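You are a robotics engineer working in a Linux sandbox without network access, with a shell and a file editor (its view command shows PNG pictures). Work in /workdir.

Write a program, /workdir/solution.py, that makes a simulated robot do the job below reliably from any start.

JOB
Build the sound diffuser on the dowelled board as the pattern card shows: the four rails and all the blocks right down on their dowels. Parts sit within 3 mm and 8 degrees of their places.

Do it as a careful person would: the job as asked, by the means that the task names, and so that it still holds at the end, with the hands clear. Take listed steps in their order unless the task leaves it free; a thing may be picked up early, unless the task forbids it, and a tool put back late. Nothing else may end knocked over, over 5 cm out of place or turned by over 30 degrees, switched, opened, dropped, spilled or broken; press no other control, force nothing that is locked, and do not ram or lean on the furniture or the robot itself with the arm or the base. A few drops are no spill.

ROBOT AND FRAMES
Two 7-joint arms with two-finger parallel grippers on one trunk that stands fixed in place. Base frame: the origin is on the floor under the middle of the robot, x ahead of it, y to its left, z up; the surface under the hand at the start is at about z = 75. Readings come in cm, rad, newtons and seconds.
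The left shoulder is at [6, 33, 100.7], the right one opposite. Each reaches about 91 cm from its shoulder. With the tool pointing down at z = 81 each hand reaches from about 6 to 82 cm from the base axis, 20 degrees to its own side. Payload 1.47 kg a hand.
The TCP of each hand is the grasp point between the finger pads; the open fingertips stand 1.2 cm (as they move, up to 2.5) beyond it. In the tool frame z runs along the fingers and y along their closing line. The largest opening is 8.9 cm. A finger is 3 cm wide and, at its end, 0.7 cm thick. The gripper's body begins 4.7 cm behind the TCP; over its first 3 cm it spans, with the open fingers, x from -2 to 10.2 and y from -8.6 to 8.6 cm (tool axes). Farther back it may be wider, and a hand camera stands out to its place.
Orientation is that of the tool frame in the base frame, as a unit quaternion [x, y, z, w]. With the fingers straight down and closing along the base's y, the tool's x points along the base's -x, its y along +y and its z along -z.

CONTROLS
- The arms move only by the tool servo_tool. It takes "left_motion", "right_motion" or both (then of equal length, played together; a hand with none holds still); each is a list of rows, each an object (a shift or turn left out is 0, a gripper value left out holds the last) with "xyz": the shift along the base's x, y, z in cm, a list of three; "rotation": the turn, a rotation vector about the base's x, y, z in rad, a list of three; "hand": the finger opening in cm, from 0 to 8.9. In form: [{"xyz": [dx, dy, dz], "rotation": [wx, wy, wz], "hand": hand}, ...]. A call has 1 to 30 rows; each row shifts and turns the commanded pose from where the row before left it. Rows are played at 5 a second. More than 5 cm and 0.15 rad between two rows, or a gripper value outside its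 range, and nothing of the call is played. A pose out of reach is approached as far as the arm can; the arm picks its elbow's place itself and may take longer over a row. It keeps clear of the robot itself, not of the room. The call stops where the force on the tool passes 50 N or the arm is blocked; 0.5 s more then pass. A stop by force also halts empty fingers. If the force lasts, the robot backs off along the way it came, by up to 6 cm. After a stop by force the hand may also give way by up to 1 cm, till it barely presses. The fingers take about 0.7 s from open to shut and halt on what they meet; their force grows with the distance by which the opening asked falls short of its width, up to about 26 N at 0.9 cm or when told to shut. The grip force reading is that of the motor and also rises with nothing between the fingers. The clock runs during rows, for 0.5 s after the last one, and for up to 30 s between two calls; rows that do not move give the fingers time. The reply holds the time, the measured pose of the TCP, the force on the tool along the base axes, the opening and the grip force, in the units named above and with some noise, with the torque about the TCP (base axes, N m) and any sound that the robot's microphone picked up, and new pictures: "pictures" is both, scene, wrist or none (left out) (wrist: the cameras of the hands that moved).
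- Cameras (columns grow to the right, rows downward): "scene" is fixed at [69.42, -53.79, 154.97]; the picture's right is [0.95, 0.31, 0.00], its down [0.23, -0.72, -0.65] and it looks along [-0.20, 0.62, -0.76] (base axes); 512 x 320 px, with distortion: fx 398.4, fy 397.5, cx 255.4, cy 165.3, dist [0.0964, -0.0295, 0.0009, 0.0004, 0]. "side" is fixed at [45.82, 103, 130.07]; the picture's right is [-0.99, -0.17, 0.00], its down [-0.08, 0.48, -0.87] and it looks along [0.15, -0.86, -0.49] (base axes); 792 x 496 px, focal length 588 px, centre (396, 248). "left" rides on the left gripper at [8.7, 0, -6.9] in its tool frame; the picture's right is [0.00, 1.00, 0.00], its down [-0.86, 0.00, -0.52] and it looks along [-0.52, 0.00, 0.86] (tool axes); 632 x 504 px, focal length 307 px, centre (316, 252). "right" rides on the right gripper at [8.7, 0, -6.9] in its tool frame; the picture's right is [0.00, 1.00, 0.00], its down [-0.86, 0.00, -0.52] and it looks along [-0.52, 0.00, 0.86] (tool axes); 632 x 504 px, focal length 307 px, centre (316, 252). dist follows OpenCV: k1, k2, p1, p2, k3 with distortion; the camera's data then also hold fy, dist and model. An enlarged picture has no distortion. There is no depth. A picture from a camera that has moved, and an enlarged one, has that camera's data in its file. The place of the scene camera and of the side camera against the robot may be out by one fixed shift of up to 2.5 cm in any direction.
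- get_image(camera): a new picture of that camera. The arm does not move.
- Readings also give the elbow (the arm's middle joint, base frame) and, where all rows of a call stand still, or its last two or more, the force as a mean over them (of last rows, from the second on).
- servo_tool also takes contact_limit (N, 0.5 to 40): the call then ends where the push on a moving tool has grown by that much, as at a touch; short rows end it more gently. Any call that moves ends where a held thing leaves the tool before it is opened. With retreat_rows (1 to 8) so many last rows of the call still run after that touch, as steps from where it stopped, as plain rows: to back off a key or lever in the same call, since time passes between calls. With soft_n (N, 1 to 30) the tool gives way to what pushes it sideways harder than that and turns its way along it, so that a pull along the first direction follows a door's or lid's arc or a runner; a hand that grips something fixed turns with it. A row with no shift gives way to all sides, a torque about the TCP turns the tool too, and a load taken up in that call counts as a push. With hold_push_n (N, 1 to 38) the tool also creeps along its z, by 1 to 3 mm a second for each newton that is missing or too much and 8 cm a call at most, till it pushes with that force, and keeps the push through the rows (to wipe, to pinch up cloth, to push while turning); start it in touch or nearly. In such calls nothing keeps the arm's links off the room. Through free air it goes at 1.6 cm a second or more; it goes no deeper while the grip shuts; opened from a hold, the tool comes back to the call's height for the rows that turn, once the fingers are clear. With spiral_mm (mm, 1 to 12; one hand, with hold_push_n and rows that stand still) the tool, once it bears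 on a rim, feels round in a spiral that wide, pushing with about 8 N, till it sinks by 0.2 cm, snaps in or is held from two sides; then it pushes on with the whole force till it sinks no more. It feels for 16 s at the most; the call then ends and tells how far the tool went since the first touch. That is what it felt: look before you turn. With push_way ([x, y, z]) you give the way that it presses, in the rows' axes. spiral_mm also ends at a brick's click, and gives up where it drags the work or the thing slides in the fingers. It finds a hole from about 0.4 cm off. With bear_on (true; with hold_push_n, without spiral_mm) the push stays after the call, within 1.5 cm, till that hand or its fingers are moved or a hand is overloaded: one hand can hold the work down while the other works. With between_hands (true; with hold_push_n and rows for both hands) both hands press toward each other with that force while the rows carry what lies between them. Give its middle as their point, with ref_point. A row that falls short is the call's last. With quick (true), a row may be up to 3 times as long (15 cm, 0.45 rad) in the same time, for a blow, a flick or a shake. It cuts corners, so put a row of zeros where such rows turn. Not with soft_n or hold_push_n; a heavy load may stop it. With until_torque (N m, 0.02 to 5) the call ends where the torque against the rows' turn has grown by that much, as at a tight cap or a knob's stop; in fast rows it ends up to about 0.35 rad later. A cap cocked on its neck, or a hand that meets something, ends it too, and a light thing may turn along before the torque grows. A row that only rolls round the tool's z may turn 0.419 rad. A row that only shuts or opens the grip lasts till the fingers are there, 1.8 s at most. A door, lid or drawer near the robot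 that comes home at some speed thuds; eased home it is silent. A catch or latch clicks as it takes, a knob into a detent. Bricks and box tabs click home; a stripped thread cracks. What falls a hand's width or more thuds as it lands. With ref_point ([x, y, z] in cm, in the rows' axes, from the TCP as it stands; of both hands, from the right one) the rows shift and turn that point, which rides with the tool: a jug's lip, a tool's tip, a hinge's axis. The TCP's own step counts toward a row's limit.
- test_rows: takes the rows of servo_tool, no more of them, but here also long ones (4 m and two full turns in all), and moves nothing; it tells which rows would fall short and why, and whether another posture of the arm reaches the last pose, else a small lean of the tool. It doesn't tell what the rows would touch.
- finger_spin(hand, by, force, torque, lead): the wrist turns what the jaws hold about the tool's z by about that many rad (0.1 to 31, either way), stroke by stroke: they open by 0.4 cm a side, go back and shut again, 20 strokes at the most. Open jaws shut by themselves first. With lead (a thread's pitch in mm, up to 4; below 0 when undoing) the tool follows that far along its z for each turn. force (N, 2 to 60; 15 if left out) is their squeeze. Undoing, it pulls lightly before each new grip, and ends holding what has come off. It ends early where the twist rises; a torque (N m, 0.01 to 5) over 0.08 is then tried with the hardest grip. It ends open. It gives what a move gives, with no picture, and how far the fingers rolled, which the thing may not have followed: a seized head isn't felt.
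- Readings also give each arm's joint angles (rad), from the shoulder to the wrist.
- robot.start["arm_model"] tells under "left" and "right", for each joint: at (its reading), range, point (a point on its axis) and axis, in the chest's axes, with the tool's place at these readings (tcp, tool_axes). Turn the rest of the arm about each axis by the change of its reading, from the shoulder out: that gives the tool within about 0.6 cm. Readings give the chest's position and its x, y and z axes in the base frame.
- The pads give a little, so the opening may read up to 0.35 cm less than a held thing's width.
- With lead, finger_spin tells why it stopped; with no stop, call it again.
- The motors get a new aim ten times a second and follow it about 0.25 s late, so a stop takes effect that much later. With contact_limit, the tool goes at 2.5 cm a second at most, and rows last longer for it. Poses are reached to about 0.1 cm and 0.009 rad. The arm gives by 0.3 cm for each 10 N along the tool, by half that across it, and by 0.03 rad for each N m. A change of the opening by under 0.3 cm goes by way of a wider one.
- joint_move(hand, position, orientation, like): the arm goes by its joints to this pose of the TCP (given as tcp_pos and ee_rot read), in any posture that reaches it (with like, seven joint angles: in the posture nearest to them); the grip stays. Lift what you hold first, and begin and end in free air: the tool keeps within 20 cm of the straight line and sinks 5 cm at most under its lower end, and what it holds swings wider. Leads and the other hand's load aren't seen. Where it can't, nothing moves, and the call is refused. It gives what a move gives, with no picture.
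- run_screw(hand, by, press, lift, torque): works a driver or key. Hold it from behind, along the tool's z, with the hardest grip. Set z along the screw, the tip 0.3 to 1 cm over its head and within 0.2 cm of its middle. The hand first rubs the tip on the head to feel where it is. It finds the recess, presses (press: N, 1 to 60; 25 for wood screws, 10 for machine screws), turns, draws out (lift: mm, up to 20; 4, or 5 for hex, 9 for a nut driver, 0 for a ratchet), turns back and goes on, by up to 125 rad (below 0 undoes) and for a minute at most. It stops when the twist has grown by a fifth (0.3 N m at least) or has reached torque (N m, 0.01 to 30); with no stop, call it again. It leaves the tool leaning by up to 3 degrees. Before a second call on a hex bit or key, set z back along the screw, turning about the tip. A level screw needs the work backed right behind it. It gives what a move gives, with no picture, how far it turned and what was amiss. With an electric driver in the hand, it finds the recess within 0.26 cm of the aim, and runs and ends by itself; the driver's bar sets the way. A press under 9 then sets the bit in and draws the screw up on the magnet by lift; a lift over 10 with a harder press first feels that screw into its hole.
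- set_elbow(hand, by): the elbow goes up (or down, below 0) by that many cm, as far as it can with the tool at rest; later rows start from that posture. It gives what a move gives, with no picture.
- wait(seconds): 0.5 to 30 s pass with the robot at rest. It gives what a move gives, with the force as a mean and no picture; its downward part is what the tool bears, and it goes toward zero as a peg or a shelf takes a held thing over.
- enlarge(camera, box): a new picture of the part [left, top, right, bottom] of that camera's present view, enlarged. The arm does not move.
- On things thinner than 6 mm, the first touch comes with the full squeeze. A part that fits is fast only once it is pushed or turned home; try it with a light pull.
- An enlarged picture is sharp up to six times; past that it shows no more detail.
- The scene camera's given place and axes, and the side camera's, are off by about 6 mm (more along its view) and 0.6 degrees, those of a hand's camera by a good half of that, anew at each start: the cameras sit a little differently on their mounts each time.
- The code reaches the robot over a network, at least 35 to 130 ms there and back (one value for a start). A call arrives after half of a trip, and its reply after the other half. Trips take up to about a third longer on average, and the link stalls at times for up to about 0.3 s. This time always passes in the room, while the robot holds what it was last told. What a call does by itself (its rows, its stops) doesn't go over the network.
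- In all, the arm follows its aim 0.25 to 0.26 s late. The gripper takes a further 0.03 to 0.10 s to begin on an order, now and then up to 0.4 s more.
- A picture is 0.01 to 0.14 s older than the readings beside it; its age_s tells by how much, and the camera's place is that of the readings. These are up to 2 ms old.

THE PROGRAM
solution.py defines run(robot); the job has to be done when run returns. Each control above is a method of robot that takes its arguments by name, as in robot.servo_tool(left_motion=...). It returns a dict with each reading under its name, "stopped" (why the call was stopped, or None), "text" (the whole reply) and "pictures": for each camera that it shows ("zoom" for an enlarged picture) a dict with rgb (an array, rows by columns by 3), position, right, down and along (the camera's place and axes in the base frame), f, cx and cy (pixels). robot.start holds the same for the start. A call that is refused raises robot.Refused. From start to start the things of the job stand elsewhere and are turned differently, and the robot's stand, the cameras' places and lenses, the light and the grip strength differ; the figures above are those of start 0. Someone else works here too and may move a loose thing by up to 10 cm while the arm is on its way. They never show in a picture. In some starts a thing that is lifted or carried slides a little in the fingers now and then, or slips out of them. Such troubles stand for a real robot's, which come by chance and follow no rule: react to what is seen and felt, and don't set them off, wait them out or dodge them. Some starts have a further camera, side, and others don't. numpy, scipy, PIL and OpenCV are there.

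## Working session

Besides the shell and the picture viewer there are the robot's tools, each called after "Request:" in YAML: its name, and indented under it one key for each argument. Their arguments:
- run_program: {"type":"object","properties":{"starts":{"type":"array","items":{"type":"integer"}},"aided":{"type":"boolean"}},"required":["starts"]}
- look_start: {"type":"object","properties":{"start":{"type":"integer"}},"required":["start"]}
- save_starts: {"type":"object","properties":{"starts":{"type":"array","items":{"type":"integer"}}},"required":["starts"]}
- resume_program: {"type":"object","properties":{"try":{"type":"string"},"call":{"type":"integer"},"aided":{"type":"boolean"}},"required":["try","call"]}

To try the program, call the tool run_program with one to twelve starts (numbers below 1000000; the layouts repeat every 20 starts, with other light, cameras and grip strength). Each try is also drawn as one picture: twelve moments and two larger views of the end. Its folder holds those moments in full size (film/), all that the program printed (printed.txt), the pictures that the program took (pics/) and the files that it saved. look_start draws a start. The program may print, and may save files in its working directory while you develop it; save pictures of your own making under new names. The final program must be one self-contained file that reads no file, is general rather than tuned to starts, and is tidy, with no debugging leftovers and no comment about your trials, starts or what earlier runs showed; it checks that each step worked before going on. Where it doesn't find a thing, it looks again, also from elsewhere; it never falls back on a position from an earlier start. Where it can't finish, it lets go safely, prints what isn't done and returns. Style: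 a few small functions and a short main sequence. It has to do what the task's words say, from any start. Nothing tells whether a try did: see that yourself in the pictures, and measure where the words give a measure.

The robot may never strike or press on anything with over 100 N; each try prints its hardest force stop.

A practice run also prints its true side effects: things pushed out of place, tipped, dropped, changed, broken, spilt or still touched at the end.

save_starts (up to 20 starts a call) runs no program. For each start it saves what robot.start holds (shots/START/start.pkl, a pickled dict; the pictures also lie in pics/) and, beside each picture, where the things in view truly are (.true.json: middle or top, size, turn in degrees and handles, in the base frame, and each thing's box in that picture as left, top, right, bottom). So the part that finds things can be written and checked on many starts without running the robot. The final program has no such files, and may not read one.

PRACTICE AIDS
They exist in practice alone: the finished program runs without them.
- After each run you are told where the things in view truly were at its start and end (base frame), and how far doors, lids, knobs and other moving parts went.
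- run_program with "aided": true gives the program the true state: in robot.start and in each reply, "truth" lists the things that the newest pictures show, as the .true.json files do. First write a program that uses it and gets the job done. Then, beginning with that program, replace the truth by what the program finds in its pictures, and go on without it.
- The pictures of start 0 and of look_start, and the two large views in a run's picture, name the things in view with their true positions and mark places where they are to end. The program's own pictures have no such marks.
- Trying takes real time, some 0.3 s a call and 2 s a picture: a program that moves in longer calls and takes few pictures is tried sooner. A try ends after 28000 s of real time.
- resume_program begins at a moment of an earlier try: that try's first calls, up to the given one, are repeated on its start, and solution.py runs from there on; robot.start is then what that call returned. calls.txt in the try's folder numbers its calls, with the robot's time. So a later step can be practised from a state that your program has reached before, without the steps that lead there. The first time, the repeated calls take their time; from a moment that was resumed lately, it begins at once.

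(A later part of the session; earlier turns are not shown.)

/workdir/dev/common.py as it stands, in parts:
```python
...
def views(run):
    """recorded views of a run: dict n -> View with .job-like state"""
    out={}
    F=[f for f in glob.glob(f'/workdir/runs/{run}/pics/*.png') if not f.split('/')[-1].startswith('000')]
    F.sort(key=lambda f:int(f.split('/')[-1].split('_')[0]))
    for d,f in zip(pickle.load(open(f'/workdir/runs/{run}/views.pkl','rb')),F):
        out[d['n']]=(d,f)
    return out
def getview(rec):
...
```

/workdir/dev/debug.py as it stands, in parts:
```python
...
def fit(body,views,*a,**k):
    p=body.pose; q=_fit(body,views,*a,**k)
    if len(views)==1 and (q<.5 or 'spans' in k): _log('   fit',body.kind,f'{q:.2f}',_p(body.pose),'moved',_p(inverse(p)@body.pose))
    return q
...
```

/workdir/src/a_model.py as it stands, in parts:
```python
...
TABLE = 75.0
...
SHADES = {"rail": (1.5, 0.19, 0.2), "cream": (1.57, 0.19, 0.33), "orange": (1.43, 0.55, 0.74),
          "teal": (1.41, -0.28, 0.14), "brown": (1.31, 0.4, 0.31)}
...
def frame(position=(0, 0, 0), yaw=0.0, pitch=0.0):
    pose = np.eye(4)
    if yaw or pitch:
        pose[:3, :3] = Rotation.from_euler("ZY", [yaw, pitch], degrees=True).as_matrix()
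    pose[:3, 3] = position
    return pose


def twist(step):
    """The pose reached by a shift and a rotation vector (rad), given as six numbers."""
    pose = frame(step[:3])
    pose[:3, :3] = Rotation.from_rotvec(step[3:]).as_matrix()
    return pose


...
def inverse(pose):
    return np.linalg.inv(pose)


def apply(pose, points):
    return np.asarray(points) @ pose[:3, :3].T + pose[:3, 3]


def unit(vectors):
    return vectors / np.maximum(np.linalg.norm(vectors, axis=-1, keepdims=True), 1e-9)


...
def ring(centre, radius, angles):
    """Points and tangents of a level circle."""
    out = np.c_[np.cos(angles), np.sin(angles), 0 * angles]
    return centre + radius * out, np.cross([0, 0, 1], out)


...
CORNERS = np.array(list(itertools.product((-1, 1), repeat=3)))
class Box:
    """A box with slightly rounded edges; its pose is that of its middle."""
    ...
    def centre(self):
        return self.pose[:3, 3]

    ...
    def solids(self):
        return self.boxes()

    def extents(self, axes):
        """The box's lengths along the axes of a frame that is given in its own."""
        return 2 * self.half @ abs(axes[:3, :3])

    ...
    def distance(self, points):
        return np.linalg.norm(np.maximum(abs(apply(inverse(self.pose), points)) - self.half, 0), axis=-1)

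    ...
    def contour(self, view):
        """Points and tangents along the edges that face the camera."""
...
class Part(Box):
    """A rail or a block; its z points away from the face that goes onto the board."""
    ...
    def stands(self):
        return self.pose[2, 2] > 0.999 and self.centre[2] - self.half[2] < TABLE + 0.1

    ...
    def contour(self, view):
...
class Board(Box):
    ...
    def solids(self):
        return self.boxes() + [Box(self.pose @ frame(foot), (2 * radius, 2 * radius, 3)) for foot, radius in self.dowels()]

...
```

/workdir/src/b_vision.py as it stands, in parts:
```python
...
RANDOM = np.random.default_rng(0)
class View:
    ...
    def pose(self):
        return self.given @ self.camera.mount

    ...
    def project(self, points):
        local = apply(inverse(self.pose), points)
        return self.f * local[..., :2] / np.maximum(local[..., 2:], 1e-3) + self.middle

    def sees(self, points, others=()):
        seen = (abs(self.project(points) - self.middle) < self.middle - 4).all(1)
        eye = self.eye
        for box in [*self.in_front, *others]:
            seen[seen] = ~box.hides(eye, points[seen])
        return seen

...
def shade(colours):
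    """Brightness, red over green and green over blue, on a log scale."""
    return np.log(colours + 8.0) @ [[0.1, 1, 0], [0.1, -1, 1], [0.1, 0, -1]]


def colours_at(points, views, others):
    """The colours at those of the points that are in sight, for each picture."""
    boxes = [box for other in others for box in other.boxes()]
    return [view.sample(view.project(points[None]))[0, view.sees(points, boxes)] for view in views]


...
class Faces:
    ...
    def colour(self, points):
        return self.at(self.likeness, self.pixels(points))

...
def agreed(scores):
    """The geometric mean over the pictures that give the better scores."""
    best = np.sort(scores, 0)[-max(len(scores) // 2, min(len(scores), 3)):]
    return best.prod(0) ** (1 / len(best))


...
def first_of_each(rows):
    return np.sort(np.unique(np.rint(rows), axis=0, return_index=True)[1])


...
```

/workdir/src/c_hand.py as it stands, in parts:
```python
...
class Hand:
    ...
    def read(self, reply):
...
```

```bash
cd /workdir && cat > /tmp/x1.py <<'E'
import os
SOFT=float(os.environ.get('SOFT',.005))
class Faces(Faces):
    def __init__(self, view, kind, others):
        gap = shade(view.image) - SHADES[kind] - (-0.08, 0.03, 0.04)
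        self.view, self.likeness = view, np.exp(-np.square(gap / 0.23).sum(2))
        slope = cv2.Sobel(view.image, -1, 1, 0, scale=0.25) + 1j * cv2.Sobel(view.image, -1, 0, 1, scale=0.25)
        field = (slope ** 2).sum(2) / (np.linalg.norm(view.image, axis=2) + 35) ** 2
        known = np.ones(field.shape, np.float32)
        boxes = [box for other in others for box in other.boxes()]
        for box in boxes:
            points, tangents = Box.contour(box, view)
            seen = view.sees(points, boxes)
            ends = view.project(points[seen, None] + tangents[seen, None] * [[-0.4], [0.4]])
            cv2.polylines(known, np.rint(ends).astype(np.int32), False, 0.15, 5)
        self.field = known * field / (abs(field) + SOFT)

def resting(guesses, half, others):
    """Lets faces at these places and yaws settle on the table or on what stands there."""
    xs=np.arange(0,130,.25);ys=np.arange(-80,90,.25)
    heights=np.full((len(xs),len(ys)),TABLE,np.float32)
    for box in sorted((b for o in others for b in o.solids()),key=lambda b:b.corners()[:,2].max()):
        c=box.corners()
        cv2.fillConvexPoly(heights,cv2.convexHull(np.rint((c[:,1::-1]+(80,0))*4).astype(np.int32)),float(c[:,2].max()))
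    r=int(half[1]*4)*2-1
    heights=cv2.dilate(heights,cv2.getStructuringElement(cv2.MORPH_ELLIPSE,(r,r)))
    s=np.linspace(-1,1,15)*half[0];a=np.radians(guesses[:,3:4])
    h=heights[np.rint((guesses[:,:1]+s*np.cos(a))*4).astype(int),np.rint((guesses[:,1:2]+s*np.sin(a)+80)*4).astype(int)]
    slopes=np.tan(np.radians([0,*np.arange(-36,37,4)]))
    z=np.array([(h-m*s).max(1) for m in slopes])
    guesses[:,2]=z.min(0)+2*half[2];guesses[:,4]=-np.degrees(np.arctan(slopes[z.argmin(0)]));guesses[:,5]=0
    return guesses

def first_guesses(faces, spot, half, others):
    height=2*half[2]
    middles = RANDOM.uniform(-1, 1, (400000, 3)) * (22, 22, 1) + (*spot[:2], 0.5)
    middles[:, 2] = TABLE + height + 6 * np.maximum(middles[:, 2], 0) ** 2
    angles = RANDOM.triangular(-55, 0, 55, (len(middles), 2)) * (middles[:, 2:] > TABLE + height)
    g=np.c_[middles, RANDOM.uniform(-90, 90, len(middles)), angles]
    if os.environ.get('REST','1')=='1': g[::2]=resting(g[::2].copy(),half,others)
    odds = agreed([face.colour(g[:,:3]) for face in faces]) ** 2 + 1e-9
    g=RANDOM.choice(g, 100000, p=odds / odds.sum())
    dup=np.ones(len(g),bool);dup[first_of_each(g*100)]=False
    g[dup,3]=RANDOM.uniform(-90,90,dup.sum())
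    return g

def hunt(kind, turn, views, others, spot):
    half, faces = Part(kind, turn).extents(turn) / 2, [Faces(view, kind, others) for view in views]
    guesses = first_guesses(faces, spot, half, others)
    for spread in 1, 0.8, 0.6, 0.45, 0.3, 0.2, 0.15, 0.1:
        axes = Rotation.from_euler("ZYX", guesses[:, 3:], degrees=True).as_matrix()
        corners = half * CORNERS[[1, 3, 7, 5]] * (1, 1, 0) @ axes.swapaxes(1, 2)
        guesses[:, 2] = np.maximum(guesses[:, 2], TABLE + 2 * half[2] * axes[:, 2, 2] - corners[..., 2].min(1))
        score=agreed([face.score(corners + guesses[:, None, :3], 1 + 3 * spread) for face in faces])
        order = np.argsort(-score)
        order = order[first_of_each(guesses[order[:8000]] / (1.5, 1.5, 2, 30, 30, 30))]
        middles = guesses[order, :3] - half[2] * axes[order, :, 2]
        free = np.min([box.distance(middles) for other in others for box in other.boxes()], 0) > half.min() / 2
        order, middles = order[free][:250], middles[free][:250]
        steps = RANDOM.normal(0, spread, (50, len(order), 6)) * (0.7, 0.7, 0.7, 8, 10, 10)
        guesses = np.vstack([guesses[order], *(guesses[order] + steps)])
    chosen = np.union1d(first_of_each(middles / 4)[:8], np.arange(len(order))[:4])
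    if os.environ.get('V'): print('   ',half,[f'{score[order[i]]:.2f}{middles[i].round(1)}' for i in chosen[:3]],'true rank',np.nonzero(np.linalg.norm(middles-true,axis=1)<1)[0][:3])
    return [frame(middles[i]) @ twist(np.r_[0, 0, 0, Rotation.from_matrix(axes[order[i]]).as_rotvec()]) @ turn.T
            for i in chosen]
E
export V=1; (REST=0 python3 dev/hunttest.py /tmp/x1.py 0 1 3 4 10 16 > /tmp/h1.txt &  python3 dev/hunttest.py /tmp/x1.py 0 1 3 4 10 16 > /tmp/h2.txt; wait); cat /tmp/h1.txt /tmp/h2.txt | sed 's/  */ /g' | cut -c1-150
```

```text
 [9.4 0.8 1.3] ['2.06[63.9 7.3 82.6]', '2.04[64. 7.6 82.4]', '2.04[63.6 5. 83.6]'] true rank []
 [1.3 0.8 9.4] ['1.54[52. 18.8 93.4]', '1.43[73.6 12.9 93.2]', '1.36[73.5 12.9 92.9]'] true rank []
 [1.3 9.4 0.8] ['1.80[64. 8.1 84.1]', '1.79[64. 8.3 84.2]', '1.77[65.5 0.1 79. ]'] true rank []
0 017_start0 243 rail 26s good [] 0 raw [] bad ['0.33[73.4 12.8 93.4][ 0.2 -0.2 -1. ]', '0.31[73.6 12.8 93.2][ 0.2 -0.2 -1. ]']
 [9.4 0.8 1.3] ['1.97[63.7 8.2 83. ]', '1.96[63.9 7.9 82.5]', '1.92[63.8 6.1 82.7]'] true rank []
 [1.3 0.8 9.4] ['1.59[53.7 8.1 87.5]', '1.42[72.7 12.5 93.1]', '1.39[73.6 12.7 92.8]'] true rank []
 [1.3 9.4 0.8] ['1.78[65.7 17.3 80.6]', '1.76[65.6 17.3 80.9]', '1.74[65.5 13.5 80.6]'] true rank []
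1 017_start0 253 rail 30s good [] 0 raw [] bad ['0.39[68.3 23.4 80.8][0.5 0.4 0.8]', '0.38[67.2 25.6 82.4][-0.7 0.6 0.4]']
 [9.4 0.8 1.3] ['2.27[58.9 35.4 82.7]', '2.25[59. 27.9 82.3]', '2.25[59. 26. 82.6]'] true rank []
 [1.3 0.8 9.4] ['1.82[49.1 22.1 87.7]', '1.81[48.8 21.8 88.8]', '1.81[49.2 21.8 87.6]'] true rank []
 [1.3 9.4 0.8] ['2.36[60. 31.3 81.1]', '2.32[59.8 30.5 81.5]', '2.28[60.1 27. 80.5]'] true rank []
3 017_start1 108 rail 28s good [] 0 raw [] bad ['0.38[59.3 26. 81.4][-0.2 -1. 0.2]', '0.33[59.1 27.7 82.1][-0.1 0.9 0.3]']
 [9.4 0.8 1.3] ['2.34[58.5 21.6 84.8]', '2.32[50.4 31.9 80.8]', '2.31[58.6 21.4 84.5]'] true rank [ 3 26 28]
 [1.3 0.8 9.4] ['2.61[49.1 15.5 88.3]', '2.49[48.9 14.9 89.2]', '2.49[49.1 16. 88.4]'] true rank []
 [1.3 9.4 0.8] ['2.87[60.2 14.3 80.1]', '2.86[60.1 13.8 80.7]', '2.85[60.3 14.4 79.9]'] true rank [156 161 176]
4 017_start1 118 rail 29s good [] 0 raw [0.41] bad ['0.39[50.3 32.2 81.7][0.4 0.3 0.9]', '0.37[50.5 31.8 80.6][ 0.4 -0.9 0.2]']
 [9.4 0.8 1.3] ['1.97[55.7 21. 81.4]', '1.80[54.4 21.5 83.2]', '1.78[67.8 23.7 81.3]'] true rank []
 [1.3 0.8 9.4] ['1.54[66.2 26. 89.6]', '1.52[65.7 25.8 90.1]', '1.46[51.3 13.7 97.2]'] true rank []
 [1.3 9.4 0.8] ['2.03[64. 8.4 83.6]', '1.73[65.7 17. 80.3]', '1.72[65.7 17.1 80.3]'] true rank [187 196 204]
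10 016_start0 118 rail 27s good [] 0 raw [] bad ['0.34[67.7 23.6 81.4][-0.6 0.7 0.4]', '0.33[67.1 25. 82.8][-0.7 0.6 0.4]']
 [2.06 2.06 5. ] ['2.41[49.2 9.5 80.9]', '2.40[49.2 9.5 81.1]', '2.36[49.3 9.8 81.7]'] true rank []
 [5. 2.06 2.06] ['2.23[48.9 6.3 80.8]', '2.18[48.2 7.1 83.1]', '2.16[48.6 6.4 81. ]'] true rank [108 130 133]
16 016_start13 118 teal 19s good [] 0 raw [] bad []
 [9.4 0.8 1.3] ['2.02[64. 7.2 82.6]', '2.01[63.9 7.1 82.7]', '1.99[63.9 6.9 82.6]'] true rank []
 [1.3 0.8 9.4] ['1.51[66. 24.7 89.8]', '1.45[65.9 24.4 89.9]', '1.42[65.8 24.1 90. ]'] true rank []
 [1.3 9.4 0.8] ['1.75[63.8 10.3 84.5]', '1.72[66.2 14.2 78.4]', '1.72[65.5 11.7 80.5]'] true rank []
0 017_start0 243 rail 32s good [] 0 raw [] bad ['0.31[67.9 22.2 80.8][-0.5 0.8 0.4]', '0.31[73.5 12.8 93.5][ 0.2 -0.2 -1. ]']
 [9.4 0.8 1.3] ['1.95[63.8 8.1 82.6]', '1.92[64. 7.4 82.1]', '1.92[63.9 8.6 82.6]'] true rank [233]
 [1.3 0.8 9.4] ['1.46[53.8 3.7 87. ]', '1.41[53.8 3.4 87. ]', '1.37[53.4 6.9 88.2]'] true rank []
 [1.3 9.4 0.8] ['1.70[65.8 14.2 79.8]', '1.69[65.6 15.9 80.5]', '1.69[67.7 24.9 82.7]'] true rank []
1 017_start0 253 rail 33s good [] 0 raw [] bad ['0.34[67.6 25. 82.8][0.7 0.4 0.6]', '0.34[68.2 22.3 81.2][0.5 0.4 0.8]']
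 [9.4 0.8 1.3] ['2.27[59.6 27.2 80.5]', '2.25[59.5 27.4 80.7]', '2.23[59.5 26.8 80.8]'] true rank [214 225]
 [1.3 0.8 9.4] ['1.70[61.8 34.8 89.4]', '1.69[49. 22. 88.1]', '1.68[48.6 22.3 89.5]'] true rank []
 [1.3 9.4 0.8] ['2.32[60. 30.7 80.8]', '2.32[60. 31.4 80.8]', '2.32[60. 26.1 81. ]'] true rank []
3 017_start1 108 rail 31s good [] 0 raw [] bad ['0.39[59.4 26.9 81.1][-0.1 1. 0.3]', '0.31[57.7 23. 86.7][-0.6 -0.7 0.3]']
 [9.4 0.8 1.3] ['2.51[58.8 20.1 83.6]', '2.42[59.1 24.8 82.4]', '2.39[58.9 20.6 83.2]'] true rank [35 44 53]
 [1.3 0.8 9.4] ['2.39[48.9 16.1 88.9]', '2.36[48.7 16.8 89.7]', '2.34[48.6 17.3 90. ]'] true rank []
 [1.3 9.4 0.8] ['2.79[59.9 13.2 81.5]', '2.73[59.9 15.5 81.4]', '2.73[60.2 15.4 80.3]'] true rank [116 117 140]
4 017_start1 118 rail 29s good [0.86] 1 raw [0.86] bad ['0.36[52.7 32. 80.8][0.3 0.2 0.9]', '0.32[62.2 30.5 83.3][-0.8 0.5 0.3]']
 [9.4 0.8 1.3] ['1.86[53.3 21.7 83.6]', '1.77[53.1 21.7 83.5]', '1.77[54.5 21.5 83.6]'] true rank []
 [1.3 0.8 9.4] ['1.67[65.8 26.6 90.1]', '1.65[65.8 26. 90.1]', '1.64[66. 26.4 89.9]'] true rank []
 [1.3 9.4 0.8] ['1.75[65.2 4.2 79.7]', '1.69[65.3 3.9 79.3]', '1.69[65. 3.6 80.3]'] true rank [ 87 106 109]
10 016_start0 118 rail 30s good [] 0 raw [] bad ['0.29[67. 21.9 80.8][0.3 0.3 0.9]', '0.27[65.8 26. 90.1][0.7 0.2 0.7]']
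 [2.06 2.06 5. ] ['2.39[49. 9.5 81. ]', '2.37[48.7 9.6 81.3]', '2.36[48.8 9.5 81. ]'] true rank []
 [5. 2.06 2.06] ['2.18[47.1 6.4 81.4]', '2.12[47.1 6.3 81.2]', '2.10[47.7 6.6 81.9]'] true rank [118 143 148]
16 016_start13 118 teal 19s good [] 0 raw [] bad []
```

```bash
cd /workdir && cat > /tmp/x2.py <<'E'
exec(open('/tmp/x1.py').read().split('def resting')[0])
if os.environ.get('MASK','1')=='0':
    _F=Faces
    class Faces(_F):
        def __init__(s,v,k,o): super().__init__(v,k,[])
class Relief:
    """The heights of the known things round a spot."""
    def __init__(self, things, spot):
        self.corner, steps = np.array([*spot[:2],0]) - 40, np.arange(0, 80, 0.25)
        heights = np.full((320,320), TABLE, np.float32)
        ground = np.stack(np.meshgrid(steps, steps, [40+TABLE], indexing="ij"), -1).reshape(-1, 3) + self.corner
        heights=heights.ravel()
        for box in (box for thing in things for box in thing.solids()):
            near=np.nonzero(abs(ground[:,:2]-box.centre[:2]).max(1)<np.linalg.norm(box.half))[0]
            start = apply(inverse(box.pose), ground[near]); ray=box.pose[2,:3]+1e-9
            a, b = (-box.half - start) / ray, (box.half - start) / ray
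            enter, leave = np.minimum(a, b).max(1), np.maximum(a, b).min(1)
            heights[near]=np.maximum(heights[near],TABLE+leave*(enter<leave))
        heights=heights.reshape(320,320)
        self.maps=np.stack([cv2.erode(heights,np.ones((5,5))),cv2.dilate(heights,np.ones((7,7)))])
    def gaps(self, points):
        i,j=np.clip((points[...,:2]-self.corner[:2])*4,0,319).astype(int).transpose(2,0,1)
        return points[...,2]-self.maps[:,i,j]

def first_guesses(faces, spot, height):
    middles = RANDOM.uniform(-1, 1, (400000, 3)) * (22, 22, 1) + (*spot[:2], 0.5)
    middles[:, 2] = TABLE + height + 6 * np.maximum(middles[:, 2], 0) ** 2
    odds = agreed([face.colour(middles) for face in faces]) ** 2 + 1e-9
    middles = RANDOM.choice(middles, 100000, p=odds / odds.sum())
    angles = RANDOM.triangular(-55, 0, 55, (len(middles), 2)) * RANDOM.choice([0, 0.3, 1], (len(middles), 2))
    return np.c_[middles, RANDOM.uniform(-90, 90, len(middles)), angles]

def hunt(kind, turn, views, others, spot):
    half, faces = Part(kind, turn).extents(turn) / 2, [Faces(view, kind, others) for view in views]
    guesses, relief = first_guesses(faces, spot, 2*half[2]), Relief(others, spot)
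    n=(2+int(half[0]),2+int(half[1]))
    under = half*list(itertools.product(np.linspace(-1,1,n[0]),np.linspace(-1,1,n[1]),[-2]))
    k=half[:2].argmax()
    for spread in 1, 0.8, 0.6, 0.45, 0.3, 0.2, 0.15, 0.1:
        axes = Rotation.from_euler("ZYX", guesses[:, 3:], degrees=True).as_matrix()
        corners = half * CORNERS[[1, 3, 7, 5]] * (1, 1, 0) @ axes.swapaxes(1, 2)
        low, high = relief.gaps(under @ axes.swapaxes(1, 2)+guesses[:,None,:3])
        drop = np.minimum(low.min(1), 0) if spread<1 else np.where(RANDOM.random(len(low))<.5,low.min(1),high.min(1))
        guesses[:, 2] -= drop
        hover=np.maximum(np.maximum(high[:,under[:,k]>=0].min(1),high[:,under[:,k]<=0].min(1))-drop,0)
        score=agreed([face.score(corners + guesses[:, None, :3], 1 + 3 * spread) for face in faces])
        score*=.5+.5*np.exp(-(hover/(.5+spread))**2)
        order = np.argsort(-score)
        order = order[first_of_each(guesses[order[:8000]] / (1.5, 1.5, 2, 30, 30, 30))][:250]
        middles = guesses[order, :3] - half[2] * axes[order, :, 2]
        steps = RANDOM.normal(0, spread, (50, len(order), 6)) * (0.7, 0.7, 0.7, 8, 10, 10)
        guesses = np.vstack([guesses[order], *(guesses[order] + steps)])
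    chosen = np.union1d(first_of_each(middles / 4)[:8], np.arange(len(order))[:4])
    if os.environ.get('V'): print('   ',half,[f'{score[order[i]]:.2f}{middles[i].round(1)}' for i in chosen[:3]],'true rank',np.nonzero(np.linalg.norm(middles-true,axis=1)<1)[0][:3])
    return [frame(middles[i]) @ twist(np.r_[0, 0, 0, Rotation.from_matrix(axes[order[i]]).as_rotvec()]) @ turn.T
            for i in chosen]
E
export V=1; (MASK=0 python3 dev/hunttest.py /tmp/x2.py 0 1 3 4 10 16 > /tmp/h1.txt &  python3 dev/hunttest.py /tmp/x2.py 0 1 3 4 10 16 > /tmp/h2.txt; wait); cat /tmp/h1.txt /tmp/h2.txt | sed 's/  */ /g' | cut -c1-150 | grep -v "^ .1.3 0.8 9.4"
```

```text
 [9.4 0.8 1.3] ['2.43[46.3 18.2 78.3]', '2.24[55.9 26.8 78.6]', '2.18[66. 24.9 80.6]'] true rank [14 47]
 [1.3 9.4 0.8] ['1.85[55.9 26.6 80. ]', '1.79[65.8 21.6 80.6]', '1.77[65.8 22.6 80.6]'] true rank [125 148 167]
0 017_start0 243 rail 27s good [0.74] 1 raw [0.74] bad ['0.34[65.7 21.6 80.2][0. 0.2 1. ]', '0.34[65.6 21.6 80.5][0. 0.2 1. ]']
 [9.4 0.8 1.3] ['2.69[56. 27.5 78.3]', '2.30[56. 27.6 78.8]', '2.15[56. 28.4 78.5]'] true rank [ 13 23 240]
 [1.3 9.4 0.8] ['1.75[47.1 18.2 79.7]', '1.68[56. 26.5 80.7]', '1.57[57.8 25.1 79.7]'] true rank [ 98 142 234]
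1 017_start0 253 rail 27s good [0.78] 1 raw [0.78] bad ['0.45[48.8 18.1 77.9][-0.1 1. -0. ]', '0.34[55.2 15.7 82.6][ 0.3 -0.9 0.4]']
 [9.4 0.8 1.3] ['2.63[50.6 46.6 76.9]', '2.57[50.7 46.6 77. ]', '2.35[50.5 45.8 77.3]'] true rank [3 4 7]
 [1.3 9.4 0.8] ['2.52[60.1 25.3 80.8]', '2.51[60.2 29.3 80.1]', '2.49[60.3 33.1 79.9]'] true rank []
3 017_start1 108 rail 28s good [0.72] 1 raw [0.72] bad ['0.32[59.9 25.4 81. ][0. 0.2 1. ]', '0.27[59.8 21.4 80.9][-0.2 0.2 1. ]']
 [9.4 0.8 1.3] ['2.71[59.8 25.9 80. ]', '2.70[59.7 26.4 80.1]', '2.66[40.7 23.7 78.8]'] true rank [ 7 9 10]
 [1.3 9.4 0.8] ['2.76[60. 25.1 81. ]', '2.74[60.3 30.6 80.2]', '2.72[60.1 24.7 80.6]'] true rank [55 56 58]
4 017_start1 118 rail 24s good [0.86] 2 raw [0.86] bad ['0.46[57.3 21.1 78.6][-0.1 1. -0.2]', '0.35[59.9 25. 81.1][0. 0.2 1. ]']
 [9.4 0.8 1.3] ['2.40[56.1 28.3 78.4]', '2.38[55.9 26.9 78.5]', '2.14[55.5 23.6 79.3]'] true rank [ 2 3 13]
 [1.3 9.4 0.8] ['2.08[55.5 24.9 79.9]', '2.06[55.7 24.9 79.8]', '2.04[55.7 24.8 80. ]'] true rank [3 5 6]
10 016_start0 118 rail 27s good [0.89] 2 raw [0.89] bad ['0.54[55.6 24.8 80. ][ 0. 1. -0.3]', '0.54[55.7 24.9 79.7][ 0.1 1. -0. ]']
 [2.06 2.06 5. ] ['2.71[46.9 5.6 81.5]', '2.65[46.5 5.5 81.4]', '2.60[45.6 5.5 81.7]'] true rank []
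 [5. 2.06 2.06] ['2.36[47.4 2.7 80.7]', '2.29[47.2 1.7 80.2]', '2.26[47.4 2.9 81. ]'] true rank [0 2 3]
16 016_start13 118 teal 18s good [0.92] 3 raw [0.92] bad ['0.43[48. 1.7 81.5][ 0.8 -0.6 -0.2]', '0.34[45.1 5.9 82.6][-0.5 0.8 0.4]']
 [9.4 0.8 1.3] ['1.87[64.5 8.2 80.5]', '1.76[64.5 8.5 80.6]', '1.72[64.5 8.3 80.5]'] true rank [ 99 123]
 [1.3 9.4 0.8] ['1.88[66. -1.8 77.1]', '1.86[66.1 -2.3 77. ]', '1.82[66. -1.7 77.2]'] true rank []
0 017_start0 243 rail 29s good [0.75] 1 raw [0.75] bad ['0.34[64.5 10.1 80.5][-0.4 -0.8 0.3]', '0.30[64.6 8.1 80.1][-0.5 -0.8 0.3]']
 [9.4 0.8 1.3] ['1.23[68.6 24.5 78.7]', '1.22[55.5 18.2 80.6]', '1.22[55.5 18.3 80.7]'] true rank [1 2 7]
 [1.3 9.4 0.8] ['1.80[66. -2.3 77.1]', '1.79[66. -2. 77.2]', '1.78[66. -2.4 77.2]'] true rank [216 217 240]
1 017_start0 253 rail 29s good [0.78] 3 raw [0.78] bad ['0.45[68.9 24.5 78.2][-0.1 0.2 1. ]', '0.44[68.8 24.5 78.4][ 0.1 -0.2 1. ]']
 [9.4 0.8 1.3] ['2.06[59.6 24.9 80.5]', '2.00[59.5 24.7 80.5]', '1.96[59.5 24.2 80.6]'] true rank [23 31 36]
 [1.3 9.4 0.8] ['2.32[60. 30.9 80.9]', '2.26[60.1 30.8 80.5]', '2.26[60. 32.3 80.8]'] true rank []
3 017_start1 108 rail 31s good [0.87] 1 raw [0.87] bad ['0.39[64. 30.3 78.6][0.3 0.2 0.9]', '0.32[59.9 25.5 81. ][0. 0.2 1. ]']
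 [9.4 0.8 1.3] ['2.47[60. 26.6 79.2]', '2.45[59.9 27.1 79.5]', '2.43[59.9 27.1 79.5]'] true rank [17 21 26]
 [1.3 9.4 0.8] ['2.94[60.2 14.3 80.5]', '2.86[60.2 14.2 80.4]', '2.85[60.3 14.2 80.1]'] true rank [ 74 94 101]
4 017_start1 118 rail 30s good [0.78] 3 raw [0.78] bad ['0.60[50.5 32.9 78.5][-0.1 0.2 1. ]', '0.28[53.8 29.7 79.9][ 0.1 -0.8 0.6]']
 [9.4 0.8 1.3] ['1.73[65. 16.6 80.5]', '1.71[65.1 16.9 80.5]', '1.68[65. 16.6 80.6]'] true rank [51 67 89]
 [1.3 9.4 0.8] ['1.85[66.1 -1.9 76.7]', '1.81[65.9 -2.2 77.2]', '1.80[66.1 -2.3 76.5]'] true rank [53 54 56]
10 016_start0 118 rail 31s good [0.9] 1 raw [0.9] bad ['0.34[58.6 24.4 82.2][0.4 0.9 0.3]', '0.33[68. 23. 80.6][-0.5 0.8 0.4]']
 [2.06 2.06 5. ] ['2.09[46.6 9.4 81.1]', '2.09[46.5 9.4 81.1]', '2.08[46.4 9.3 81.1]'] true rank []
 [5. 2.06 2.06] ['1.46[47.4 2.9 80.7]', '1.41[47.4 2.9 81. ]', '1.40[46.8 6. 80.3]'] true rank [0 1 6]
16 016_start13 118 teal 18s good [0.92] 2 raw [0.92] bad ['0.41[47.5 1.5 81.7][ 0.7 -0.7 0.1]', '0.23[47.6 6.8 82.5][0.3 0.6 0.7]']
```

```bash
cd /workdir && cat > dev/holetest.py <<'E'
exec(open('/workdir/dev/common.py').read())
out=[]
for run in sys.argv[1:]:
    R=views(run)
    for n in R:
        v=getview(R[n])
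        if not v.loose: continue
        for p0 in v.loose:
          if p0.kind=='rail' or np.linalg.norm(p0.centre-v.hand[:3,3])>(18 if p0.stands() else 40): continue
          others=[t for t in v.things if t is not p0]
          p0=copy.copy(p0)
          if fit(p0,[v],others)<.55: continue
          for flip in 0,180:
            p=Part(p0.kind,p0.pose@frame(pitch=flip))
            angles, middle = np.arange(12) * np.pi / 6, np.array([0, 0, p.half[2]])
            pts = apply(p.pose, np.vstack([ring(middle, r, angles)[0] for r in (0.22, 1.2,.9)]))
            if unit(v.eye - pts[0]) @ p.pose[:3, 2] <= 0.4: continue
            c=colours_at(pts,[v],others)[0].sum(1)
            if len(c)<36: continue
            out.append((np.median(c[:12])/(c[24:].min()+1),np.median(c[:12])/(np.percentile(c[12:24],25)+1),run[2:],n,p.kind,flip,p0.stands()))
out.sort()
print(len(out))
for o in out[:32]: print(f'{o[0]:.2f} {o[1]:.2f}',*o[2:])
print([f'{o[0]:.2f} {o[1]:.2f} {o[2]} {o[3]}' for o in out[32:] if o[1]<.8])
E
python3 dev/holetest.py 017_start0 016_start0 016_start13 016_start1 013_start2 013_start3 013_start5
```

```text
324
0.29 0.28 6_start0 218 cream 0 True
0.39 0.39 6_start0 198 cream 0 True
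0.43 0.42 6_start0 220 cream 180 False
0.57 0.49 7_start0 787 teal 0 False
0.73 0.72 6_start13 355 orange 0 False
0.81 0.79 6_start0 280 cream 0 False
0.94 0.80 7_start0 1009 brown 0 True
0.97 0.63 3_start5 467 brown 0 True
0.97 0.52 7_start0 212 teal 0 True
0.99 0.98 7_start0 641 orange 0 True
1.00 0.95 7_start0 583 cream 0 True
1.00 0.99 3_start2 349 brown 0 True
1.01 0.98 3_start2 74 teal 0 True
1.01 0.92 3_start3 439 brown 0 True
1.01 0.98 6_start0 102 teal 0 True
1.01 0.97 7_start0 659 orange 0 True
1.01 0.98 6_start0 85 teal 0 True
1.01 0.98 3_start5 302 teal 0 True
1.01 0.99 3_start5 213 orange 0 True
1.01 0.99 7_start0 51 teal 0 True
1.01 0.99 7_start0 227 teal 0 True
1.01 0.97 7_start0 227 orange 0 True
1.01 1.00 3_start2 209 cream 0 True
1.01 0.93 6_start0 151 orange 0 True
1.01 0.97 7_start0 212 brown 0 True
1.01 0.97 3_start5 48 orange 0 True
1.02 0.98 3_start2 74 orange 0 True
1.02 0.98 6_start13 339 brown 0 True
1.02 0.99 7_start0 547 orange 0 True
1.02 0.42 3_start5 323 teal 0 True
1.02 0.99 7_start0 224 teal 0 True
1.02 0.99 6_start13 86 orange 0 True
['1.07 0.79 7_start0 943', '1.35 0.63 3_start5 420', '2.01 0.66 7_start0 768', '2.09 0.76 3_start2 331']
```

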